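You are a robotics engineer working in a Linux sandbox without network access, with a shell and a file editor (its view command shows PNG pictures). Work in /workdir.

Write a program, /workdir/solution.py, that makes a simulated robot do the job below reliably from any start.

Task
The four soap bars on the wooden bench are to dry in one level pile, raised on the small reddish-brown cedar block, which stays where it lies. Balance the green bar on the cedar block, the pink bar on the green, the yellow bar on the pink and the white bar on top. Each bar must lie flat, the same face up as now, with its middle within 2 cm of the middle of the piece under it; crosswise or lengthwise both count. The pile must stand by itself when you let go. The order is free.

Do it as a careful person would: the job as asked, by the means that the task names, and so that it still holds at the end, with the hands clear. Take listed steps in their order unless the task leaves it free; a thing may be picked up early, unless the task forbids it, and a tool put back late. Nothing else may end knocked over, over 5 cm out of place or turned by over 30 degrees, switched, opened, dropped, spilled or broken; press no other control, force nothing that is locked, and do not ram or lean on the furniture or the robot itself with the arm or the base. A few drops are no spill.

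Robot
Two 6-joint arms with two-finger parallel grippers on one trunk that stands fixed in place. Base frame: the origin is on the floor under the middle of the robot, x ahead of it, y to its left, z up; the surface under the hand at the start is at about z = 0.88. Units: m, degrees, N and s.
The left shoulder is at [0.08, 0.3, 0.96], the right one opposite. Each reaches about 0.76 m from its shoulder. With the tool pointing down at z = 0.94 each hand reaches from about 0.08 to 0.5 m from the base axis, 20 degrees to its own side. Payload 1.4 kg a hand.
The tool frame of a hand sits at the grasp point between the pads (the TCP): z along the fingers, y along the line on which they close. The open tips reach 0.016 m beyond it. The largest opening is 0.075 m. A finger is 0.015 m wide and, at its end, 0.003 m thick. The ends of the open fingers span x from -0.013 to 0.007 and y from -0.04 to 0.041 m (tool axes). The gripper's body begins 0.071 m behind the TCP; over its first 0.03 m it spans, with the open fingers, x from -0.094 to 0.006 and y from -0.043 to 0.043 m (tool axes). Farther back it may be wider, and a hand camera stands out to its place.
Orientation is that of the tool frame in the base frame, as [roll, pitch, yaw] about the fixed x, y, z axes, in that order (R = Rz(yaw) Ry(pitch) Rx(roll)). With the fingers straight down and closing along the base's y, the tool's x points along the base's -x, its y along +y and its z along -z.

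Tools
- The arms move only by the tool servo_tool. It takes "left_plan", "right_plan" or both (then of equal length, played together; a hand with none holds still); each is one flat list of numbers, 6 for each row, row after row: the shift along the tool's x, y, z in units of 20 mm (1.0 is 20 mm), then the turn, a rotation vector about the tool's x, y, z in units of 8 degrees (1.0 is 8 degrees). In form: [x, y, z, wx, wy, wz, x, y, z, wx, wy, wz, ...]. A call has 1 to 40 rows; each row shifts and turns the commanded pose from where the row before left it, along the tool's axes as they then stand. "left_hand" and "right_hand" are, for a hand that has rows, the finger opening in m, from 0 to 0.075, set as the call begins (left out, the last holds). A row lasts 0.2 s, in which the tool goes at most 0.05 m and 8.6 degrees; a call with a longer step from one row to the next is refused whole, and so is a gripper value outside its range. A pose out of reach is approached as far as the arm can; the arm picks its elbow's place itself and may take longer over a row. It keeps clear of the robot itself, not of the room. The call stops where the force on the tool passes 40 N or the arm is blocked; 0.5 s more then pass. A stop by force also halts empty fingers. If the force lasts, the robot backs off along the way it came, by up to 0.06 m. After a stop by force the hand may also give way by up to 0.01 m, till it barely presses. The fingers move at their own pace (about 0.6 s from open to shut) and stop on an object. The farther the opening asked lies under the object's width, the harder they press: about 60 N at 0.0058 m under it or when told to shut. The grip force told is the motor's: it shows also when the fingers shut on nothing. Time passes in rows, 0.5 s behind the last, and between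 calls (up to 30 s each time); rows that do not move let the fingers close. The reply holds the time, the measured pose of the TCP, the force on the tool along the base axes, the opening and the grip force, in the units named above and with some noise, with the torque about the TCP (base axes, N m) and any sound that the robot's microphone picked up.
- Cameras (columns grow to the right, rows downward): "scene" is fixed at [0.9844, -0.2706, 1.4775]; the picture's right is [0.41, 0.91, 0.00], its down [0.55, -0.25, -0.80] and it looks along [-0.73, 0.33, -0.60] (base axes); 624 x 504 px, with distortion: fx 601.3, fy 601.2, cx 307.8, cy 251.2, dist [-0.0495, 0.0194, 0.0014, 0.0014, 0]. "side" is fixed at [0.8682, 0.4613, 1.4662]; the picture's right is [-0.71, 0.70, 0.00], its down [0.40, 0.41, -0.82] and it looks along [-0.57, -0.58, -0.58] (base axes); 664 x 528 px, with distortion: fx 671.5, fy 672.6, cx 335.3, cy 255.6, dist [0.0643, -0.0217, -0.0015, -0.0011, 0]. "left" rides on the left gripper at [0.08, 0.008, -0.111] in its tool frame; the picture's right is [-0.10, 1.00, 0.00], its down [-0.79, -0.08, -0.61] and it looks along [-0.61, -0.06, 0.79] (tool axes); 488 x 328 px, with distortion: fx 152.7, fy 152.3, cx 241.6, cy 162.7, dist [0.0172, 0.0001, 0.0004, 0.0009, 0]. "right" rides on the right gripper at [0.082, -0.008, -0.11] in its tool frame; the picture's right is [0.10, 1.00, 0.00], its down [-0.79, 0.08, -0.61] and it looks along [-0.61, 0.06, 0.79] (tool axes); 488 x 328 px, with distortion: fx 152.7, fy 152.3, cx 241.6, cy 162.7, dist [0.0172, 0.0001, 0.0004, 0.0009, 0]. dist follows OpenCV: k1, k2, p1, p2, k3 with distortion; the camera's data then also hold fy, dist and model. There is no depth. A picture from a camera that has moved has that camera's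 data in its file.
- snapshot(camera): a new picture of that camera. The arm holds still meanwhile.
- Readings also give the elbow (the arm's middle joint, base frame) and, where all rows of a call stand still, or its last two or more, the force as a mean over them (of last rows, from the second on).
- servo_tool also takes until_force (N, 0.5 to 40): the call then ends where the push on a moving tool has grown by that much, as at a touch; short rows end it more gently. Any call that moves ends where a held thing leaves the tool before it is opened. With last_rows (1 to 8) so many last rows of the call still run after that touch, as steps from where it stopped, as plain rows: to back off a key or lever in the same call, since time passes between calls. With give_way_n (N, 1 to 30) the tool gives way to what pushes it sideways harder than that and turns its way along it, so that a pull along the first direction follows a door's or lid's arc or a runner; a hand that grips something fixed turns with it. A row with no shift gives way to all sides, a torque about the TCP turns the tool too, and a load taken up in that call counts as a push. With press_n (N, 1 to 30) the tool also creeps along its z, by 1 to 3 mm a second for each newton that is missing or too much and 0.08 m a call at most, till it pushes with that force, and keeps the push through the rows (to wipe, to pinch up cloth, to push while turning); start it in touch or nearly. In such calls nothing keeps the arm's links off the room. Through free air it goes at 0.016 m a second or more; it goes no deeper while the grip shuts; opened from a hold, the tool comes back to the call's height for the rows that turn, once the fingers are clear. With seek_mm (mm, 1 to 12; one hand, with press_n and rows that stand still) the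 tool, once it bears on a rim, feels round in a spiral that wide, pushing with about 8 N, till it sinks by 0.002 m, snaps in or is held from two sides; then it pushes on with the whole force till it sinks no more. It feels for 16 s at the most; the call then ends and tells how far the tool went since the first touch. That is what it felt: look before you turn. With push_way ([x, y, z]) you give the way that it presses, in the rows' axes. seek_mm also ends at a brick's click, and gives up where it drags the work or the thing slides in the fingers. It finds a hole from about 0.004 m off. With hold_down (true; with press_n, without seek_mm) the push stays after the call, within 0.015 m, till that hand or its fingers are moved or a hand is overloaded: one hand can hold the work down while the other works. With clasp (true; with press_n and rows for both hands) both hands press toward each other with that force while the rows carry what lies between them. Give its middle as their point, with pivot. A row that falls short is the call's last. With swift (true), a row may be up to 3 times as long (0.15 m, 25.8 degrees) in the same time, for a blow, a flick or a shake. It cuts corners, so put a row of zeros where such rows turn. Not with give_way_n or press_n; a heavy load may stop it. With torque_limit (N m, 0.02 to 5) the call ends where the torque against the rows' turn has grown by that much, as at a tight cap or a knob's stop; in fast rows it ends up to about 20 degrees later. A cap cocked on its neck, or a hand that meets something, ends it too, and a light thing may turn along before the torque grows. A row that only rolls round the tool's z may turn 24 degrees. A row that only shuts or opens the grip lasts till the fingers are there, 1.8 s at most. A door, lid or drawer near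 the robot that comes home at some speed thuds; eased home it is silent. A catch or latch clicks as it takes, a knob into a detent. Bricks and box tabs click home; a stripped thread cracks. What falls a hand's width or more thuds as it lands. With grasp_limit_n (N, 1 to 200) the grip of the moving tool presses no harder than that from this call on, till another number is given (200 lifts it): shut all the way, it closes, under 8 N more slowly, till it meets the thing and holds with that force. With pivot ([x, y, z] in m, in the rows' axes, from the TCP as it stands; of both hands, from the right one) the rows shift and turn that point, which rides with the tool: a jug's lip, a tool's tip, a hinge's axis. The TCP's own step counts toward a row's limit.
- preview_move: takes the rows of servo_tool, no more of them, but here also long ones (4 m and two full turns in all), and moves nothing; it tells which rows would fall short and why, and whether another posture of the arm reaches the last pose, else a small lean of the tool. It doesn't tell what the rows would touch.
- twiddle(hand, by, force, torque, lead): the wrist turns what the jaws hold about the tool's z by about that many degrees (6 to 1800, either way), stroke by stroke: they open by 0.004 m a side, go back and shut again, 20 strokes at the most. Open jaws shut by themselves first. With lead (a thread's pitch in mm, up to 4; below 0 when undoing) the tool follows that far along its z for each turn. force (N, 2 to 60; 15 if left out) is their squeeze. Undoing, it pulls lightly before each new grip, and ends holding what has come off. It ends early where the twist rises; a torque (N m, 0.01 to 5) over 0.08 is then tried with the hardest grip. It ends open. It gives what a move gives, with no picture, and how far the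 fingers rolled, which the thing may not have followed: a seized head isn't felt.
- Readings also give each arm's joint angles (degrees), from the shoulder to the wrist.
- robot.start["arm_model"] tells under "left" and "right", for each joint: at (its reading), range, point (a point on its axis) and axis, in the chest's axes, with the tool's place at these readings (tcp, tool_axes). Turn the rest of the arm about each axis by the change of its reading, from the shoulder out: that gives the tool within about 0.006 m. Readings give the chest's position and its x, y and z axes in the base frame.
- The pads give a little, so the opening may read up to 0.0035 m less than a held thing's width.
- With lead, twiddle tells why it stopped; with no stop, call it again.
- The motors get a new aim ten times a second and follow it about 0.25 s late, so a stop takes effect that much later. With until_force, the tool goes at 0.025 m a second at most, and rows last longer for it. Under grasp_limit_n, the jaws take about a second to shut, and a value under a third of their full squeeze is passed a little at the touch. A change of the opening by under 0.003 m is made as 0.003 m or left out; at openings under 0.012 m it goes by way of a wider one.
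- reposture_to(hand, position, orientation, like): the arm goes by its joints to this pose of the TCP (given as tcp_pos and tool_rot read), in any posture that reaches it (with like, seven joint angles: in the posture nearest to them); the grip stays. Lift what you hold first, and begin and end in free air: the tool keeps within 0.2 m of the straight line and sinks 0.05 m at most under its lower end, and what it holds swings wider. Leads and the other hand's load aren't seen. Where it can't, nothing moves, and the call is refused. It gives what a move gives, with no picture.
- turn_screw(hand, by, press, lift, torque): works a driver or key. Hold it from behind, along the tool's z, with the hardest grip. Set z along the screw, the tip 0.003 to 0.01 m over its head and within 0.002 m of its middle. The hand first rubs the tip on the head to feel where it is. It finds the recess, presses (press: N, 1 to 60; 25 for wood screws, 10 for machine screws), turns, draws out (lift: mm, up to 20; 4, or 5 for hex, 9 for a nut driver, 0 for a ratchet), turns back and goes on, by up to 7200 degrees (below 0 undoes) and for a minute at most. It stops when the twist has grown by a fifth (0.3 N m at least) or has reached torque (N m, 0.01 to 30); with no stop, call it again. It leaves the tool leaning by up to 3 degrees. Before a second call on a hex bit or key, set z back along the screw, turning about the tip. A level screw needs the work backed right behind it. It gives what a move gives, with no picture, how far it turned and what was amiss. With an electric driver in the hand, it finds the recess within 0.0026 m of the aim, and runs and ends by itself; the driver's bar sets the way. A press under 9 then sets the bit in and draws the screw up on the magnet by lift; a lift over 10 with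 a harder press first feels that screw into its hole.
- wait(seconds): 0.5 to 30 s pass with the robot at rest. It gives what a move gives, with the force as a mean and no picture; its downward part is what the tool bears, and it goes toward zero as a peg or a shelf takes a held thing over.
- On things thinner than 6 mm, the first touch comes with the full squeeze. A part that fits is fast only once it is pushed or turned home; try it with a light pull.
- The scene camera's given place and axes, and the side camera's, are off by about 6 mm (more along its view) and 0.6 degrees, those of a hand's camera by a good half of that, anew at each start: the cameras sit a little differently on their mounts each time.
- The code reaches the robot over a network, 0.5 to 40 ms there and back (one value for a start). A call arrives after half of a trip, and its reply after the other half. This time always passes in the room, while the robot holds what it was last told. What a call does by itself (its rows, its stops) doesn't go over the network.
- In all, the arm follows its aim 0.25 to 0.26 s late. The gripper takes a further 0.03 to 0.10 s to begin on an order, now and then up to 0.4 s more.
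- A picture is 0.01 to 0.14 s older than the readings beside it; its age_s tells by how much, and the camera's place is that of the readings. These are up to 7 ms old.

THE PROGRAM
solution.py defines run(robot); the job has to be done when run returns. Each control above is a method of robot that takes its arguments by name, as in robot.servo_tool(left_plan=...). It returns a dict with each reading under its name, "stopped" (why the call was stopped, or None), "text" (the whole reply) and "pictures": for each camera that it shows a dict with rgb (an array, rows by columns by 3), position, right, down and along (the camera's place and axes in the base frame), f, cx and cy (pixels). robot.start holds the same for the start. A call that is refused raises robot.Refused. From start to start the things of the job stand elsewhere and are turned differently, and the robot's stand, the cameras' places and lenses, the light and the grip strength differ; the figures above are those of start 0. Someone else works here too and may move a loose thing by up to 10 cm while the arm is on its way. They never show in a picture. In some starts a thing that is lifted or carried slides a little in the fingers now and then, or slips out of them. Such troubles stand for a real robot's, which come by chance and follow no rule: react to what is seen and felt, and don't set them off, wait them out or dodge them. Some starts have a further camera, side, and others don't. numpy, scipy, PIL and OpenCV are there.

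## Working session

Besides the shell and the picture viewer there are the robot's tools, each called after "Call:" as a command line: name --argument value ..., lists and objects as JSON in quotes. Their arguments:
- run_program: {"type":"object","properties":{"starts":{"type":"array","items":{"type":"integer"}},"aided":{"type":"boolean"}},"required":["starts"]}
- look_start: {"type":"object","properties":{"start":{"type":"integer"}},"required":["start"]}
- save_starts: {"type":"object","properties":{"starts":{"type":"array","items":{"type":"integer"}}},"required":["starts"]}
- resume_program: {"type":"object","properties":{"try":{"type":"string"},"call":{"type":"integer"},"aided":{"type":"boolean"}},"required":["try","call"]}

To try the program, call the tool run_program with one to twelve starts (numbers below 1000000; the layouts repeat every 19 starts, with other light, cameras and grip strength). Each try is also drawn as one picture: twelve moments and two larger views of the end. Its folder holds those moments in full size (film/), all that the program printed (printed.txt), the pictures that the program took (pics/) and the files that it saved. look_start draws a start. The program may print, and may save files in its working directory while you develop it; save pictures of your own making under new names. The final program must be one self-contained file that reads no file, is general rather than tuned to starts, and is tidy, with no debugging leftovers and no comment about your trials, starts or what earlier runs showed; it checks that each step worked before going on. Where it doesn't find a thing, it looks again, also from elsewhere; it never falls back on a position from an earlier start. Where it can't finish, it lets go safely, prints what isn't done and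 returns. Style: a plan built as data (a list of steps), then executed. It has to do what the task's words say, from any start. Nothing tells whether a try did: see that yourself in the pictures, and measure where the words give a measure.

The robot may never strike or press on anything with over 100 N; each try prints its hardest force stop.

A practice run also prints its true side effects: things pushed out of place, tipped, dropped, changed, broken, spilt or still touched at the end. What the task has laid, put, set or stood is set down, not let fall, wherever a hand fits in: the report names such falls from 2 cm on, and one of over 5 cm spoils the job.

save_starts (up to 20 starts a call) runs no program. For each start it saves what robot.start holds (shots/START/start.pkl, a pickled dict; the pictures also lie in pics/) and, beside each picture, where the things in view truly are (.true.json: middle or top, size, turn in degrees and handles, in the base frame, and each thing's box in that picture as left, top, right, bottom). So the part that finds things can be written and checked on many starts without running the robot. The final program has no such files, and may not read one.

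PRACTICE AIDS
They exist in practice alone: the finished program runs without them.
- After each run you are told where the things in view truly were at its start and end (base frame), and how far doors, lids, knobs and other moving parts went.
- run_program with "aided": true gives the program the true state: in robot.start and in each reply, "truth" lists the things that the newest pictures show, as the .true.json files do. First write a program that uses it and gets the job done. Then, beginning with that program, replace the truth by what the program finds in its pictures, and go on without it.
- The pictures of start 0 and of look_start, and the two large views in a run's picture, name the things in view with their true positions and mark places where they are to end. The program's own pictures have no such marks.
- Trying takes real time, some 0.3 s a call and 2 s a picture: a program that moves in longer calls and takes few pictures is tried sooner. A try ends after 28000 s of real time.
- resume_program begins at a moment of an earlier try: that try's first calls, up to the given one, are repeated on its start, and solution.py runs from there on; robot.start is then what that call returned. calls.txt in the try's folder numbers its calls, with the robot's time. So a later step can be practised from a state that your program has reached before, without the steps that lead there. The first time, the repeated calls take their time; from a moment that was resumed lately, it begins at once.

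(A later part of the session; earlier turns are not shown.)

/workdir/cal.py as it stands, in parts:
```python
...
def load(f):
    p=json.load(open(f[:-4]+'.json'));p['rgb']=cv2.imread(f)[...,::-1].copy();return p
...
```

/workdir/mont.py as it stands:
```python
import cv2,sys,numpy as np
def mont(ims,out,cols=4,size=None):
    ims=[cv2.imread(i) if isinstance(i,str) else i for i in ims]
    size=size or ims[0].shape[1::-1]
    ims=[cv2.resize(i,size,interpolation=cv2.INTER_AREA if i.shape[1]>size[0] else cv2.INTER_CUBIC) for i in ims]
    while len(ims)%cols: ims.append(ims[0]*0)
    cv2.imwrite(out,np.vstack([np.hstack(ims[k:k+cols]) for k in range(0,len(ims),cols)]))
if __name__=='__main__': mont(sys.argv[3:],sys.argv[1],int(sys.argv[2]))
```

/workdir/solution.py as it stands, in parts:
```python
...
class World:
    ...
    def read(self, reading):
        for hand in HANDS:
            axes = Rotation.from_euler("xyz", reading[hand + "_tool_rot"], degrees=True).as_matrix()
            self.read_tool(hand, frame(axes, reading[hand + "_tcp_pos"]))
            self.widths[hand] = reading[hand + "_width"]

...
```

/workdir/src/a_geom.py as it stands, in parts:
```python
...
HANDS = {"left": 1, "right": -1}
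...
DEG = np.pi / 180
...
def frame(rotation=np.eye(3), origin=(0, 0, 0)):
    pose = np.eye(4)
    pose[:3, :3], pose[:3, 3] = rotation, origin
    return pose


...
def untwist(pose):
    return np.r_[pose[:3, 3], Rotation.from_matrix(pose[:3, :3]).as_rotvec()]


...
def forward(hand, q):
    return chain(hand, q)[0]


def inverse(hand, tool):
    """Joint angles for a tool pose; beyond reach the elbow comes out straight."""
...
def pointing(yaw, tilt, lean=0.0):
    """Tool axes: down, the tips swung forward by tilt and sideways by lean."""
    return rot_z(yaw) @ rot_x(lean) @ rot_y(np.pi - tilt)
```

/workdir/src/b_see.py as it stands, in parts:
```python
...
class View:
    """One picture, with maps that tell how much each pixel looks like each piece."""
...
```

```bash
cd /workdir; cut -c1-150 runs/004_start0/log.txt | head -28; sed -n 14,19p runs/006_start0/calls.txt | cut -c1-400
```

```text
2.0 [  2.2   0.4 115.7] pos [ 310.4 -299.7  997.7] err [ 0.4  0.3 -2.3] [0.2 0.2 0.2] [-1.41, -0.62, -1.91] 
5.1 [250. 100. -50.] pos [ 557.3 -201.3  952.4] err [-2.7 -1.3  2.4] [ 0.3  0.3 -0.4] [-7.52, -1.95, -1.87] 
6.2 [0. 0. 0.] pos [ 557.3 -201.2  952.5] err [-2.7 -1.2  2.5] [ 0.3  0.3 -0.4] [-4.91, -1.45, -1.32] 
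8.1 [0. 0. 0.] pos [ 557.4 -201.1  952.5] err [-2.6 -1.1  2.5] [ 0.3  0.2 -0.4] [-5.14, -1.48, -1.34] 
8.8 [ 0.  0. -3.] pos [ 558.9 -200.9  952. ] err [-1.1 -0.9  5. ] [ 0.3 -0.  -0.4] [-2.6, -0.8, 0.4] 
9.6 [ 0.  0. -3.] pos [ 560.3 -200.6  950.7] err [ 0.3 -0.6  6.7] [ 0.4 -0.4 -0.4] [1.2, 1.0, 2.8] 
10.3 [ 0.  0. -3.] pos [ 560.2 -201.1  948.1] err [ 0.2 -1.1  7.1] [ 0.4 -0.4 -0.4] [3.4, -0.2, 2.8] 
11.0 [ 0.  0. -3.] pos [ 560.4 -201.4  945.2] err [ 0.4 -1.4  7.2] [ 0.4 -0.3 -0.4] [-5.4, -0.6, 0.6] 
11.7 [0. 0. 3.] pos [ 560.2 -200.9  945.1] err [ 0.2 -0.9  4.1] [ 0.4 -0.3 -0.4] [-3.3, -0.9, 0.0] 
12.5 [0. 0. 3.] pos [ 559.1 -200.7  946. ] err [-0.9 -0.7  2. ] [ 0.4 -0.1 -0.3] [0.3, 0.0, -0.5] 
13.2 [0. 0. 3.] pos [ 559.4 -201.   948.2] err [-0.6 -1.   1.2] [ 0.4 -0.1 -0.3] [-4.3, -0.7, -1.9] 
13.9 [0. 0. 3.] pos [ 559.6 -200.9  950.4] err [-0.4 -0.9  0.4] [ 0.4 -0.1 -0.3] [-4.3, -1.4, -2.3] 
14.6 [0. 3. 0.] pos [ 559.7 -199.   951.8] err [-0.3 -2.   1.8] [ 0.3 -0.3 -0.2] [0.9, -0.6, -0.9] 
15.3 [0. 3. 0.] pos [ 559.4 -195.3  952.7] err [-0.6 -1.3  2.7] [ 0.3 -0.3  0.2] [-5.7, -1.2, -2.0] 
16.1 [0. 3. 0.] pos [ 559.1 -192.6  953.3] err [-0.9 -1.6  3.3] [ 0.3 -0.4  0.2] [-8.1, -2.2, -3.0] 
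16.8 [ 0. -3.  0.] pos [ 559.5 -194.2  953.3] err [-0.5 -0.2  3.3] [ 0.3 -0.4  0.1] [0.5, 0.2, -0.2] 
17.5 [ 0. -3.  0.] pos [ 559.7 -195.4  953. ] err [-0.3  1.6  3. ] [ 0.3 -0.4 -0. ] [-0.8, 1.2, 0.4] 
18.2 [ 0. -3.  0.] pos [ 560.2 -198.2  953.3] err [0.2 1.8 3.3] [ 0.2 -0.4 -0.1] [-0.5, 0.3, 0.4] 
19.0 [-3.  0.  0.] pos [ 557.7 -198.7  948.8] err [ 0.7  1.3 -1.2] [ 0.1  0.3 -0.1] [3.7, 1.2, 0.7] 
19.7 [-3.  0.  0.] pos [ 553.9 -199.3  943.8] err [-0.1  0.7 -6.2] [ 0.   0.9 -0.1] [8.9, 2.7, 1.4] 
20.4 [-3.  0.  0.] pos [ 550.6 -199.3  944.4] err [-0.4  0.7 -5.6] [-0.   1.  -0.1] [5.9, 1.4, 1.2] 
21.1 [3. 0. 0.] pos [ 550.8 -199.7  944.2] err [-3.2  0.3 -5.8] [-0.   1.  -0.1] [-1.6, -0.8, -1.8] 
21.9 [3. 0. 0.] pos [ 556.  -198.9  952.4] err [-1.   1.1  2.4] [ 0.2 -0.3 -0.2] [-4.8, 0.1, -1.1] 
22.6 [3. 0. 0.] pos [ 559.1 -198.3  953.5] err [-0.9  1.7  3.5] [ 0.2 -0.5 -0.2] [-5.9, -1.8, -1.9] 
24.3 [  0.   0. -20.] pos [ 559.6 -198.7  937.2] err [-0.4  1.3  7.2] [ 0.3 -0.6 -0.2] [1.7, 0.6, 2.6] 
25.9 [  0.   0. -50.] pos [ 559.5 -200.   929.6] err [-0.5  0.  49.6] [ 0.1 -0.4 -0.2] [-3.3, 0.0, -2.7] stopped in row 5 (right hand): the force on t
time: 25.9
left_tcp_pos: [0.3076, 0.3029, 0.8862]
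14 36.5 s snapshot
15 37.9 s servo_tool
16 38.8 s servo_tool
17 39.7 s servo_tool
18 39.7 s snapshot
19 41.5 s servo_tool
```

```bash
cd /workdir; cat src/a_geom.py > solution.py; cat >> solution.py <<'E'
def run(robot):
    h='left';f=open('log.txt','w')
    def tool(r): return frame(Rotation.from_euler('xyz',r[h+'_tool_rot'],degrees=True).as_matrix(),r[h+'_tcp_pos'])
    def rq(r):
        a=np.array(r[h+'_joint angles']);return np.array([-a[0],a[1],a[3],a[4],90-a[5],-a[6]])
    S={'aim':inverse(h,tool(robot.start))}
    def go(q,n,tag=''):
        T=[forward(h,x) for x in np.linspace(S['aim'],q,n+1)];d=(q-S['aim'])/DEG;S['aim']=q
        rows=[untwist(inv(a)@b)/np.repeat((.02,8*DEG),3) for a,b in zip(T,T[1:])]+[np.zeros(6)]
        r=robot.servo_tool(left_plan=[float(v) for v in np.ravel(rows)])
        print(tag,'n%d'%n,'d',' '.join('%5.1f'%v for v in d[1:4]),' lag',' '.join('%5.2f'%v for v in q/DEG-rq(r)),' dz %.1f'%((tool(r)-T[-1])[2,3]*1e3),file=f)
    def by(d,n=1): go(S['aim']+np.r_[0,d,0,0]*DEG,n)
    go(inverse(h,frame(pointing(0,0),(.29,.3,.99))),5)
    go(inverse(h,frame(pointing(-90*DEG,45*DEG),(.54,.02,.97))),26)
    for j in range(3):
        for s in [1]*5+[-1]*5: by(np.eye(3)[j]*.45*s)
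    for n in(8,2):
        for s in(-1,1,-1,1): by([4*s,0,0],n)
    for s in(1,-1,1,-1): by([-2*s,4*s,-2*s],2)
    for s in(1,-1): by([-2*s,4*s,-2*s],10)
    f.close()
E
```

```text
(no output)
```

Call:
run_program --starts '[0]' --aided true

```text
start 0: the program ran to its end; ended at 60 s after 46 calls; force stops 0; side effects: none; picture: runs/007_start0/film.png
truly, at the start (base frame, m): soap bar middle [0.563, -0.094, 0.893], turned -180.0 degrees; cedar block middle [0.461, -0.017, 0.888], turned 22.0 degrees; soap bar middle [0.464, 0.245, 0.893], turned 90.0 degrees; soap bar middle [0.406, -0.228, 0.893], turned -180.0 degrees; soap bar middle [0.542, 0.021, 0.893], turned 90.0 degrees; folded glasses middle [0.657, 0.28, 0.901], turned -80.0 degrees; denim pocket middle [0.664, -0.417, 0.881], its own corners [[0.737, -0.496, 0.881], [0.741, -0.349, 0.881], [0.594, -0.341, 0.883], [0.59, -0.488, 0.881]], 100% lying open; bobbin winder power switch middle [0.639, 0.525, 0.897], turned to -0.0 degrees (shut 0.0, open 50.0); laundry card middle [0.657, -0.075, 0.88], turned -90.0 degrees; bobbin winder middle [0.687, 0.471, 0.922], turned -90.0 degrees; leather tab middle [0.717, -0.2, 0.882], turned -85.0 degrees; thread spool middle [0.699, 0.455, 0.942], turned 90.0 degrees; iron-on patch middle [0.652, -0.57, 0.881], turned -82.0 degrees; bobbin winder spindle middle [0.692, 0.52, 0.924], turned to -0.0 degrees (shut 0.0, open 360.0); battery tester test button middle [0.669, 0.04, 0.903], slid to -0.0 (shut 0.0, open 0.003); battery tester middle [0.687, 0.06, 0.896], turned -90.0 degrees
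truly, at the end (base frame, m): soap bar middle [0.563, -0.094, 0.893], turned -180.0 degrees; cedar block middle [0.461, -0.017, 0.888], turned 22.0 degrees; soap bar middle [0.464, 0.245, 0.893], turned 90.0 degrees; soap bar middle [0.406, -0.228, 0.893], turned -180.0 degrees; soap bar middle [0.542, 0.021, 0.893], turned 90.0 degrees; battery tester test button middle [0.669, 0.04, 0.903], slid to -0.0 (shut 0.0, open 0.003); battery tester middle [0.687, 0.06, 0.896], turned -90.0 degrees; laundry card middle [0.657, -0.075, 0.88], turned -90.0 degrees; folded glasses middle [0.657, 0.28, 0.901], turned -80.0 degrees; laundry stamp middle [0.787, -0.07, 0.911], turned -90.0 degrees; leather tab middle [0.717, -0.2, 0.882], turned -85.0 degrees; rechargeable battery middle [0.827, 0.05, 0.887], turned -90.0 degrees; rechargeable battery middle [0.827, 0.095, 0.887], turned -90.0 degrees; denim pocket middle [0.664, -0.417, 0.881], its own corners [[0.737, -0.496, 0.881], [0.741, -0.349, 0.881], [0.594, -0.341, 0.883], [0.59, -0.488, 0.881]], 100% lying open; tarnished bangle middle [0.767, 0.33, 0.886], turned -90.0 degrees; ultrasonic cleaner start button middle [0.914, 0.2, 0.918], slid to -0.0 (shut 0.0, open 0.003)
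truly, parts that move: bobbin winder power switch turns from 0 (shut) to 50 (open) degrees: -0 at the start, -0 to -0 on the way, -0 at the end; bobbin winder spindle turns from 0 (shut) to 360 (open) degrees: -0 at the start, -0 to -0 on the way, -0 at the end; battery tester test button slides from 0 (shut) to 3 (open) mm: -0 at the start, -0 to -0 on the way, -0 at the end; ultrasonic cleaner start button slides from 0 (shut) to 3 (open) mm: -0 at the start, -0 to -0 on the way, -0 at the end
```

```bash
cd /workdir; cat runs/007_start0/log.txt
```

```text
 n5 d  -7.4 -16.1  24.0  lag -0.20 -0.49 -0.28  0.37  0.30 -0.20  dz -3.1
 n26 d  63.8 -88.2   3.9  lag -0.16  2.90 -5.84  2.64  0.38  0.21  dz -1.2
 n1 d   0.4   0.0   0.0  lag -0.16  3.15 -8.94  4.54  0.28  0.31  dz -11.9
 n1 d   0.4   0.0   0.0  lag -0.06  4.20 -8.04  4.14  0.28  0.31  dz 2.2
 n1 d   0.4   0.0   0.0  lag -0.16  3.75 -7.64  3.84  0.08  0.21  dz -0.7
 n1 d   0.4   0.0   0.0  lag -0.06  3.80 -8.84  4.24  0.08  0.21  dz -5.4
 n1 d   0.4   0.0   0.0  lag -0.06  3.95 -6.94  3.24  0.08  0.11  dz 4.1
 n1 d  -0.4   0.0   0.0  lag -0.16  2.30 -4.64  3.04  0.08  0.11  dz 0.3
 n1 d  -0.4   0.0   0.0  lag -0.06  3.45 -8.34  4.04  0.18  0.21  dz -6.9
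 n1 d  -0.4   0.0   0.0  lag -0.06  3.50 -7.14  3.84  0.18  0.11  dz -0.2
 n1 d  -0.4   0.0   0.0  lag -0.06  2.65 -4.14  2.44  0.08 -0.09  dz 5.8
 n1 d  -0.4   0.0   0.0  lag -0.06 -0.40 -1.04  0.04  0.18 -0.09  dz -9.0
 n1 d   0.0   0.5   0.0  lag  0.04  3.00 -6.09  3.44  0.18 -0.09  dz -0.1
 n1 d   0.0   0.5   0.0  lag -0.06  2.20 -3.34  2.44  0.18 -0.09  dz 6.0
 n1 d   0.0   0.5   0.0  lag  0.04  3.60 -7.79  3.94  0.18  0.01  dz -2.8
 n1 d   0.0   0.5   0.0  lag  0.04  3.80 -6.54  3.64  0.08  0.01  dz 4.8
 n1 d   0.0   0.5   0.0  lag -0.06  3.20 -5.09  2.84  0.08  0.01  dz 6.1
 n1 d   0.0  -0.5   0.0  lag  0.04  1.60 -2.24  2.44  0.08 -0.09  dz 5.4
 n1 d   0.0  -0.5   0.0  lag  0.04  1.50 -2.49  2.24  0.08 -0.09  dz 3.4
 n1 d   0.0  -0.5   0.0  lag  0.04  1.00 -1.64  1.74  0.08 -0.09  dz 2.3
 n1 d   0.0  -0.5   0.0  lag  0.04  1.70 -4.69  2.54  0.08 -0.09  dz -5.1
 n1 d   0.0  -0.5   0.0  lag  0.04  2.00 -5.04  2.64  0.08  0.01  dz -4.6
 n1 d   0.0   0.0   0.4  lag  0.04  3.10 -8.14  3.99  0.18  0.01  dz -8.9
 n1 d   0.0   0.0   0.4  lag -0.06  2.80 -4.84  3.44  0.08 -0.09  dz 4.3
 n1 d   0.0   0.0   0.4  lag  0.04  3.10 -7.94  4.29  0.08  0.01  dz -7.1
 n1 d   0.0   0.0   0.4  lag  0.04  3.80 -6.64  4.54  0.08  0.01  dz 5.5
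 n1 d   0.0   0.0   0.4  lag  0.04  4.20 -9.34  4.79  0.08  0.11  dz -4.3
 n1 d   0.0   0.0  -0.4  lag  0.04  3.90 -6.84  4.44  0.08  0.01  dz 6.0
 n1 d   0.0   0.0  -0.4  lag -0.06  3.20 -5.74  4.09  0.08  0.01  dz 4.3
 n1 d   0.0   0.0  -0.4  lag -0.06  4.30 -8.64  4.54  0.08  0.01  dz -0.3
 n1 d   0.0   0.0  -0.4  lag  0.04  3.50 -6.34  3.29  0.08  0.01  dz 3.5
 n1 d   0.0   0.0  -0.4  lag  0.04  2.80 -5.74  3.04  0.08  0.01  dz -0.3
 n8 d  -4.0   0.0   0.0  lag  0.04  0.80 -2.54  1.14  0.08  0.01  dz -4.1
 n8 d   4.0   0.0   0.0  lag  0.04  4.50 -9.34  4.94  0.08  0.11  dz -1.8
 n8 d  -4.0   0.0   0.0  lag  0.04  2.20 -5.84  2.74  0.18  0.11  dz -7.0
 n8 d   4.0   0.0   0.0  lag  0.04  5.30 -9.24  5.04  0.08  0.11  dz 7.1
 n2 d  -4.0   0.0   0.0  lag  0.04  3.50 -8.64  4.34  0.18  0.11  dz -7.0
 n2 d   4.0   0.0   0.0  lag  0.14  5.20 -10.04  5.24  0.08  0.11  dz 2.3
 n2 d  -4.0   0.0   0.0  lag  0.14  2.60 -7.64  3.74  0.08  0.11  dz -10.8
 n2 d   4.0   0.0   0.0  lag  0.14  4.00 -7.74  3.84 -0.02  0.11  dz 1.6
 n2 d  -2.0   4.0  -2.0  lag  0.14  2.00 -3.44  1.74 -0.02  0.11  dz 2.6
 n2 d   2.0  -4.0   2.0  lag  0.14  3.80 -7.54  3.74 -0.02  0.11  dz 0.5
 n2 d  -2.0   4.0  -2.0  lag  0.14  1.80 -3.54  1.74 -0.02  0.11  dz 0.3
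 n2 d   2.0  -4.0   2.0  lag  0.14  3.80 -7.54  3.74 -0.02  0.11  dz 0.4
 n10 d  -2.0   4.0  -2.0  lag  0.14  1.80 -3.54  1.74 -0.02  0.11  dz 0.2
 n10 d   2.0  -4.0   2.0  lag  0.14  3.80 -7.54  3.74 -0.02  0.11  dz 0.3
```

```bash
cd /workdir; sed -i 's/(.54,.02,.97))),26)/(.50,.07,.95))),26);print(S["aim"]\/DEG,file=f)/' solution.py; python3 - <<'E'
exec(open('/workdir/src/a_geom.py').read())
print(inverse('left',frame(pointing(-90*DEG,45*DEG),(.50,.07,.95)))/DEG)
E
```

```text
[-18.06548352  39.74051971  62.569449    60.46117159  42.24083077
  65.23643326]
```

Call:
run_program --starts '[0]' --aided true

```text
start 0: the program ran to its end; ended at 59 s after 46 calls; force stops 0; side effects: none; picture: runs/008_start0/film.png
truly, at the start (base frame, m): soap bar middle [0.563, -0.094, 0.893], turned -180.0 degrees; cedar block middle [0.461, -0.017, 0.888], turned 22.0 degrees; soap bar middle [0.464, 0.245, 0.893], turned 90.0 degrees; soap bar middle [0.406, -0.228, 0.893], turned -180.0 degrees; soap bar middle [0.542, 0.021, 0.893], turned 90.0 degrees; folded glasses middle [0.657, 0.28, 0.901], turned -80.0 degrees; denim pocket middle [0.664, -0.417, 0.881], its own corners [[0.737, -0.496, 0.881], [0.741, -0.349, 0.881], [0.594, -0.341, 0.883], [0.59, -0.488, 0.881]], 100% lying open; bobbin winder power switch middle [0.639, 0.525, 0.897], turned to -0.0 degrees (shut 0.0, open 50.0); laundry card middle [0.657, -0.075, 0.88], turned -90.0 degrees; bobbin winder middle [0.687, 0.471, 0.922], turned -90.0 degrees; leather tab middle [0.717, -0.2, 0.882], turned -85.0 degrees; thread spool middle [0.699, 0.455, 0.942], turned 90.0 degrees; iron-on patch middle [0.652, -0.57, 0.881], turned -82.0 degrees; bobbin winder spindle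 middle [0.692, 0.52, 0.924], turned to -0.0 degrees (shut 0.0, open 360.0); battery tester test button middle [0.669, 0.04, 0.903], slid to -0.0 (shut 0.0, open 0.003); battery tester middle [0.687, 0.06, 0.896], turned -90.0 degrees
truly, at the end (base frame, m): soap bar middle [0.563, -0.094, 0.893], turned -180.0 degrees; cedar block middle [0.461, -0.017, 0.888], turned 22.0 degrees; soap bar middle [0.464, 0.245, 0.893], turned 90.0 degrees; soap bar middle [0.406, -0.228, 0.893], turned -180.0 degrees; soap bar middle [0.542, 0.021, 0.893], turned 90.0 degrees; battery tester test button middle [0.669, 0.04, 0.903], slid to -0.0 (shut 0.0, open 0.003); battery tester middle [0.687, 0.06, 0.896], turned -90.0 degrees; laundry card middle [0.657, -0.075, 0.88], turned -90.0 degrees; folded glasses middle [0.657, 0.28, 0.901], turned -80.0 degrees; laundry stamp middle [0.787, -0.07, 0.911], turned -90.0 degrees; rechargeable battery middle [0.827, 0.095, 0.887], turned -90.0 degrees; rechargeable battery middle [0.827, 0.05, 0.887], turned -90.0 degrees; leather tab middle [0.717, -0.2, 0.882], turned -85.0 degrees; denim pocket middle [0.664, -0.417, 0.881], its own corners [[0.737, -0.496, 0.881], [0.741, -0.349, 0.881], [0.594, -0.341, 0.883], [0.59, -0.488, 0.881]], 100% lying open; tarnished bangle middle [0.767, 0.33, 0.886], turned -90.0 degrees; thread spool middle [0.699, 0.455, 0.942], turned 90.0 degrees
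truly, parts that move: bobbin winder power switch turns from 0 (shut) to 50 (open) degrees: -0 at the start, -0 to -0 on the way, -0 at the end; bobbin winder spindle turns from 0 (shut) to 360 (open) degrees: -0 at the start, -0 to -0 on the way, -0 at the end; battery tester test button slides from 0 (shut) to 3 (open) mm: -0 at the start, -0 to -0 on the way, -0 at the end
```

```bash
cd /workdir; cat runs/008_start0/log.txt
```

```text
 n5 d  -7.4 -16.1  24.0  lag -0.20 -0.49 -0.28  0.37  0.30 -0.20  dz -3.1
 n26 d  39.3 -39.3 -17.2  lag -0.07  0.74 -0.63 -0.04  0.54  0.54  dz 1.9
[-18.06548352  39.74051971  62.569449    60.46117159  42.24083077
  65.23643326]
 n1 d   0.4   0.0   0.0  lag -0.07  0.99 -0.63  0.36  0.54  0.44  dz 4.4
 n1 d   0.4   0.0   0.0  lag -0.07  1.04 -0.83  0.46  0.54  0.44  dz 4.4
 n1 d   0.4   0.0   0.0  lag -0.07  0.79 -0.73  0.36  0.54  0.34  dz 2.5
 n1 d   0.4   0.0   0.0  lag -0.17  1.04 -0.83  0.36  0.44  0.34  dz 4.2
 n1 d   0.4   0.0   0.0  lag -0.07  1.29 -0.83  0.46  0.44  0.34  dz 6.4
 n1 d  -0.4   0.0   0.0  lag -0.17  0.84 -0.53 -0.04  0.44  0.34  dz 3.3
 n1 d  -0.4   0.0   0.0  lag -0.17  0.19  0.07 -0.24  0.34  0.34  dz 1.6
 n1 d  -0.4   0.0   0.0  lag -0.07 -0.26  0.17 -0.34  0.34  0.34  dz -1.9
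 n1 d  -0.4   0.0   0.0  lag -0.07 -0.61  0.27 -0.34  0.34  0.24  dz -4.9
 n1 d  -0.4   0.0   0.0  lag -0.07 -0.86  0.27 -0.34  0.34  0.24  dz -6.3
 n1 d   0.0   0.4   0.0  lag -0.07 -0.56  0.12 -0.24  0.14  0.24  dz -4.3
 n1 d   0.0   0.4   0.0  lag -0.07 -0.56  0.57 -0.24  0.14  0.24  dz -2.2
 n1 d   0.0   0.4   0.0  lag  0.03 -0.56  0.52 -0.24  0.14  0.14  dz -2.5
 n1 d   0.0   0.4   0.0  lag  0.03 -0.56 -0.03  0.06  0.14  0.24  dz -4.4
 n1 d   0.0   0.4   0.0  lag -0.07 -0.36 -0.28  0.16  0.14  0.04  dz -4.4
 n1 d   0.0  -0.4   0.0  lag -0.07 -0.36 -0.63  0.26  0.14  0.04  dz -6.3
 n1 d   0.0  -0.4   0.0  lag  0.03 -0.36 -0.08 -0.14  0.14  0.04  dz -3.3
 n1 d   0.0  -0.4   0.0  lag  0.03 -0.36 -0.43  0.26  0.14  0.04  dz -4.9
 n1 d   0.0  -0.4   0.0  lag -0.07 -0.26 -0.48  0.26  0.14  0.04  dz -4.8
 n1 d   0.0  -0.4   0.0  lag -0.07 -0.26 -0.63  0.16  0.14  0.04  dz -5.3
 n1 d   0.0   0.0   0.4  lag -0.07 -0.26 -0.63  0.61  0.14  0.04  dz -4.7
 n1 d   0.0   0.0   0.4  lag -0.07 -0.26 -0.53  0.46  0.14  0.04  dz -4.4
 n1 d   0.0   0.0   0.4  lag  0.03 -0.26 -0.53  0.51  0.14  0.04  dz -4.2
 n1 d   0.0   0.0   0.4  lag  0.03 -0.26 -0.53  0.66  0.14  0.04  dz -4.2
 n1 d   0.0   0.0   0.4  lag  0.03 -0.26 -0.53  0.81  0.14  0.04  dz -4.2
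 n1 d   0.0   0.0  -0.4  lag -0.07 -0.16 -0.13 -0.04  0.14  0.04  dz -2.1
 n1 d   0.0   0.0  -0.4  lag -0.07 -0.16 -0.03 -0.39  0.14  0.04  dz -2.0
 n1 d   0.0   0.0  -0.4  lag  0.03 -0.16  0.07 -0.14  0.14  0.04  dz -1.9
 n1 d   0.0   0.0  -0.4  lag  0.03 -0.16 -0.03 -0.19  0.14  0.04  dz -1.9
 n1 d   0.0   0.0  -0.4  lag  0.03 -0.16 -0.53  0.36  0.14  0.04  dz -4.0
 n8 d  -4.0   0.0   0.0  lag  0.03 -1.16  0.47 -0.14  0.14  0.04  dz -7.7
 n8 d   4.0   0.0   0.0  lag  0.03  0.74 -0.23  0.36  0.04  0.14  dz 5.8
 n8 d  -4.0   0.0   0.0  lag -0.07 -1.06  0.37 -0.24  0.04  0.04  dz -7.4
 n8 d   4.0   0.0   0.0  lag  0.03  0.54  0.17  0.06 -0.06  0.04  dz 5.4
 n2 d  -4.0   0.0   0.0  lag  0.03 -1.16  0.37 -0.34  0.04  0.04  dz -7.7
 n2 d   4.0   0.0   0.0  lag -0.07  0.74 -0.23  0.26 -0.06  0.04  dz 4.9
 n2 d  -4.0   0.0   0.0  lag  0.03 -0.96  0.27 -0.14  0.04  0.14  dz -6.4
 n2 d   4.0   0.0   0.0  lag  0.03  0.14  0.77 -0.44 -0.06  0.14  dz 5.1
 n2 d  -2.0   4.0  -2.0  lag  0.03 -1.66  1.47 -1.14 -0.06  0.14  dz -6.8
 n2 d   2.0  -4.0   2.0  lag -0.07  0.34  0.37 -0.04 -0.06  0.14  dz 4.3
 n2 d  -2.0   4.0  -2.0  lag -0.07 -1.66  1.17 -1.04 -0.06  0.14  dz -8.1
 n2 d   2.0  -4.0   2.0  lag -0.07  0.34 -0.03 -0.04 -0.06  0.04  dz 2.9
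 n10 d  -2.0   4.0  -2.0  lag -0.07 -1.36  1.07 -0.74 -0.06  0.14  dz -6.1
 n10 d   2.0  -4.0   2.0  lag -0.07  0.14  0.37 -0.14 -0.06  0.14  dz 3.0
```

```bash
cd /workdir; cat > lk.py <<'E'
exec(open('/workdir/src/a_geom.py').read()+open('/workdir/src/b_see.py').read())
import pickle,sys
from mont import mont
def views(run):
    s,c=pickle.load(open(run+'/rec.pkl','rb'))
    V=[(k,s['pictures'][k]) for k in('scene','side') if k in s['pictures']]
    for n,a,r in c:
        if n=='snapshot':
            p=dict(r['pictures'][a['camera']]);p['rgb']=cv2.imdecode(p['rgb'],1);V.append((a['camera'],p))
    return [None]+V
if __name__=='__main__':
    V=views('runs/006_start0');ims=[]
    L=[View(*V[n]) for n in(8,14,19)]+[View('scene',pickle.load(open(f'shots/{s}/start.pkl','rb'))['pictures']['scene']) for s in(4,18)]
    for v in L:
        cr=(lambda a:a[60:220,130:370]) if v.camera in HANDS else (lambda a:a[184:504,144:624])
        g=lambda a:cv2.cvtColor(np.clip(cr(a)*255,0,255).astype(np.uint8),cv2.COLOR_GRAY2BGR)
        ims+=[cr(v.rgb[...,::-1].astype(np.uint8)),g(v.likeness['white']),cv2.applyColorMap(g(v.tones[...,1]/.7/.7+.15),cv2.COLORMAP_JET),cv2.applyColorMap(g(v.tones[...,2]*4/3+.66),cv2.COLORMAP_JET)]
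    mont(ims,'m.png',4,(420,280))
    np.set_printoptions(precision=2,suppress=True,linewidth=200)
    v=L[0];print((v.tones[88:156:4,245]/[1,.7,.25]).T)
    v=L[1];print((v.tones[126:180:3,240]/[1,.7,.25]).T)
E
python3 lk.py
```

```text
[[ 0.02  0.02  0.04  0.01  0.01  0.03  0.02  0.01 -0.   -0.    0.   -0.   -0.02 -0.02 -0.02 -0.09 -0.58]
 [ 0.4   0.43  0.37  0.21  0.2   0.18  0.2   0.19  0.16  0.14  0.11  0.06  0.07  0.09  0.1   0.09  0.21]
 [-0.64 -0.96 -1.16 -0.71 -0.36 -0.3  -0.26 -0.24 -0.08  0.02  0.04  0.25  0.29  0.24  0.27  0.17 -0.56]]
[[ 0.06  0.06  0.05  0.02  0.03  0.06  0.03  0.05  0.04  0.04  0.01 -0.    0.   -0.01 -0.02 -0.01  0.02  0.03]
 [ 0.27  0.28  0.35  0.33  0.29  0.25  0.27  0.26  0.25  0.23  0.18  0.17  0.14  0.1   0.11  0.15  0.31  0.2 ]
 [-0.25 -0.27 -0.5  -0.35 -0.17 -0.12 -0.13 -0.13 -0.11 -0.1  -0.12 -0.17 -0.26 -0.01  0.17  0.34  0.11 -0.18]]
```

View /workdir/m.png

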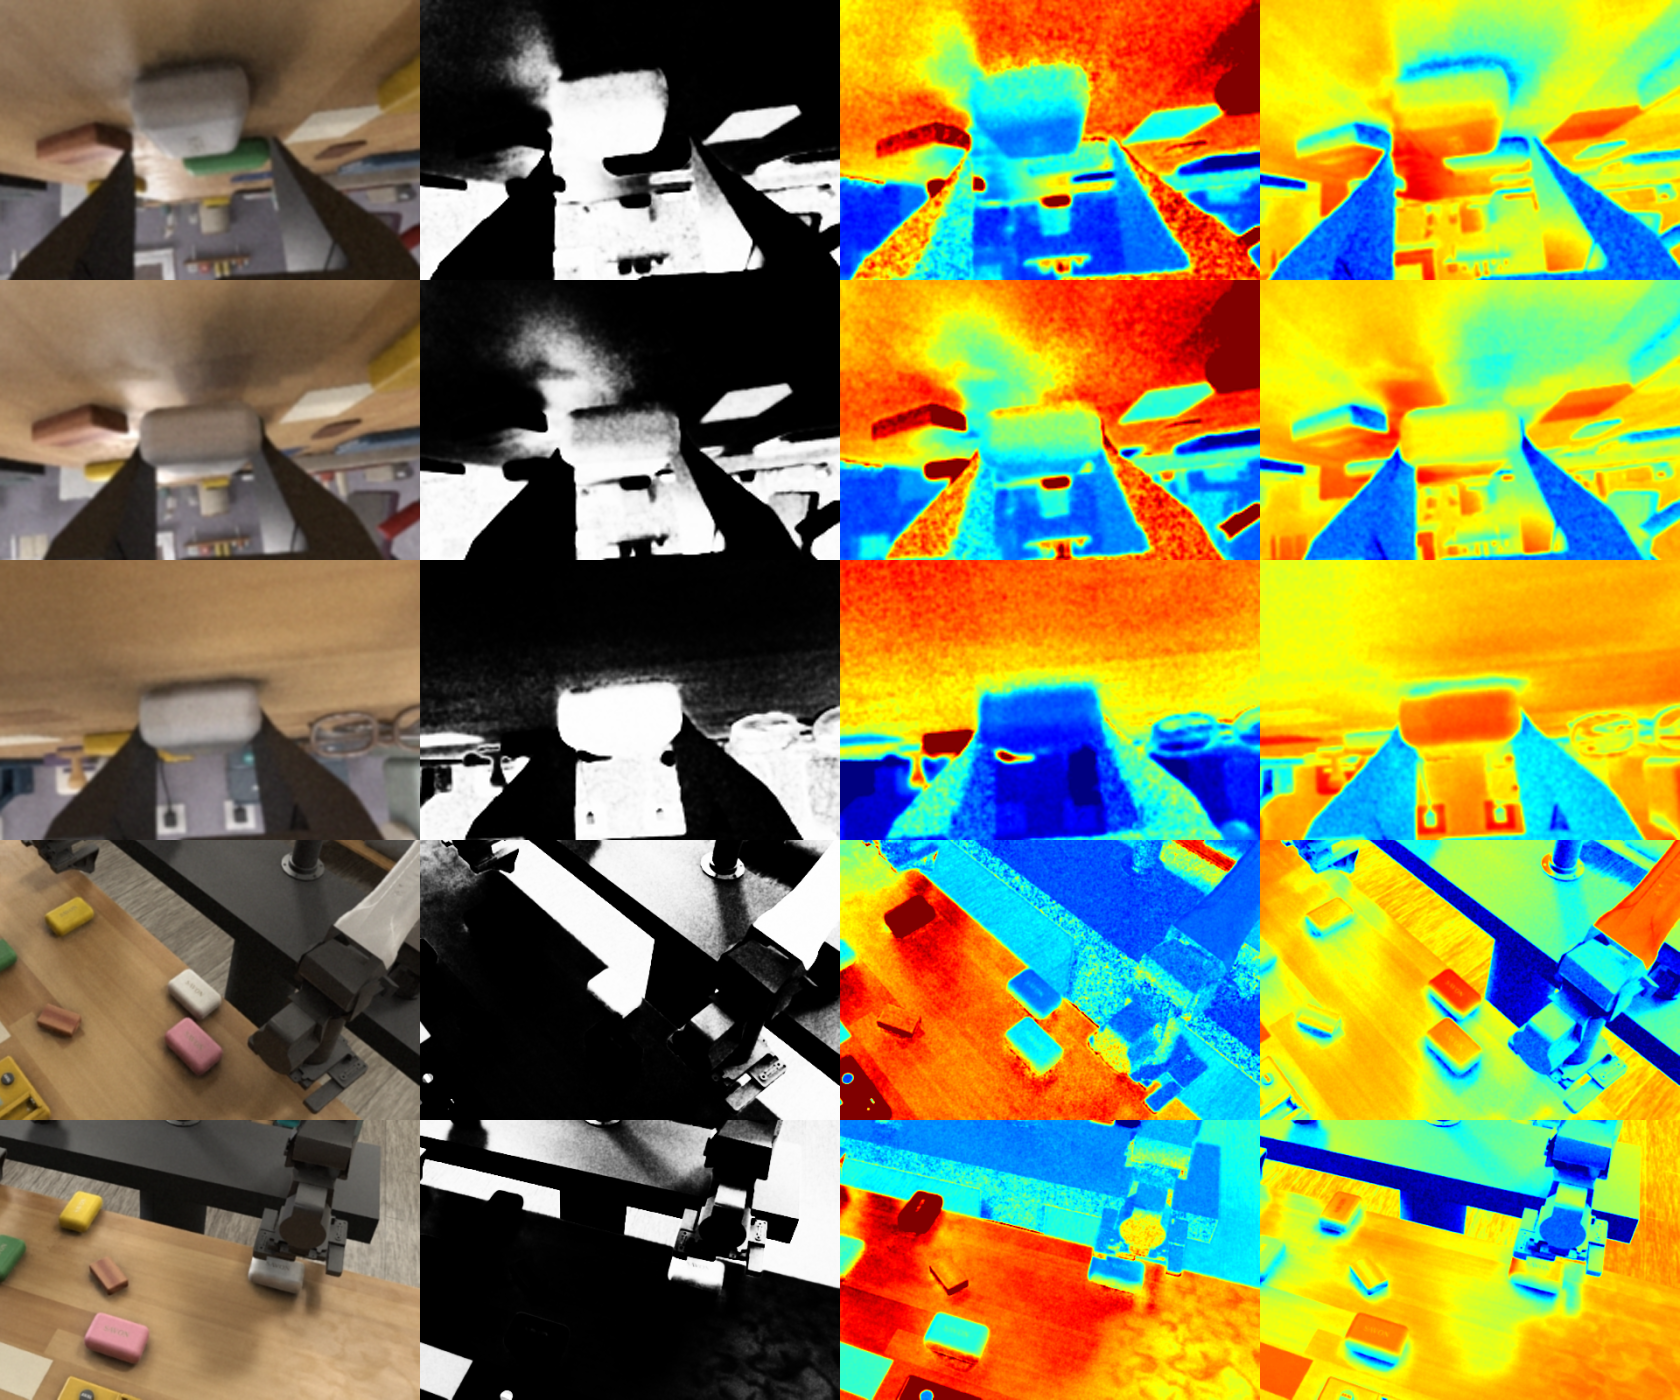

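```bash
cd /workdir; python3 - <<'E'
import cv2,glob
from mont import mont
ims=[]
for n in(5,6,22,25,37,42):
    im=cv2.imread(glob.glob(f'runs/006_start0/v{n:03d}_*')[0]);ims.append(im[240:380,350:630])
mont(ims,'m.png',3,(616,308))
E
```

```text
(no output)
```

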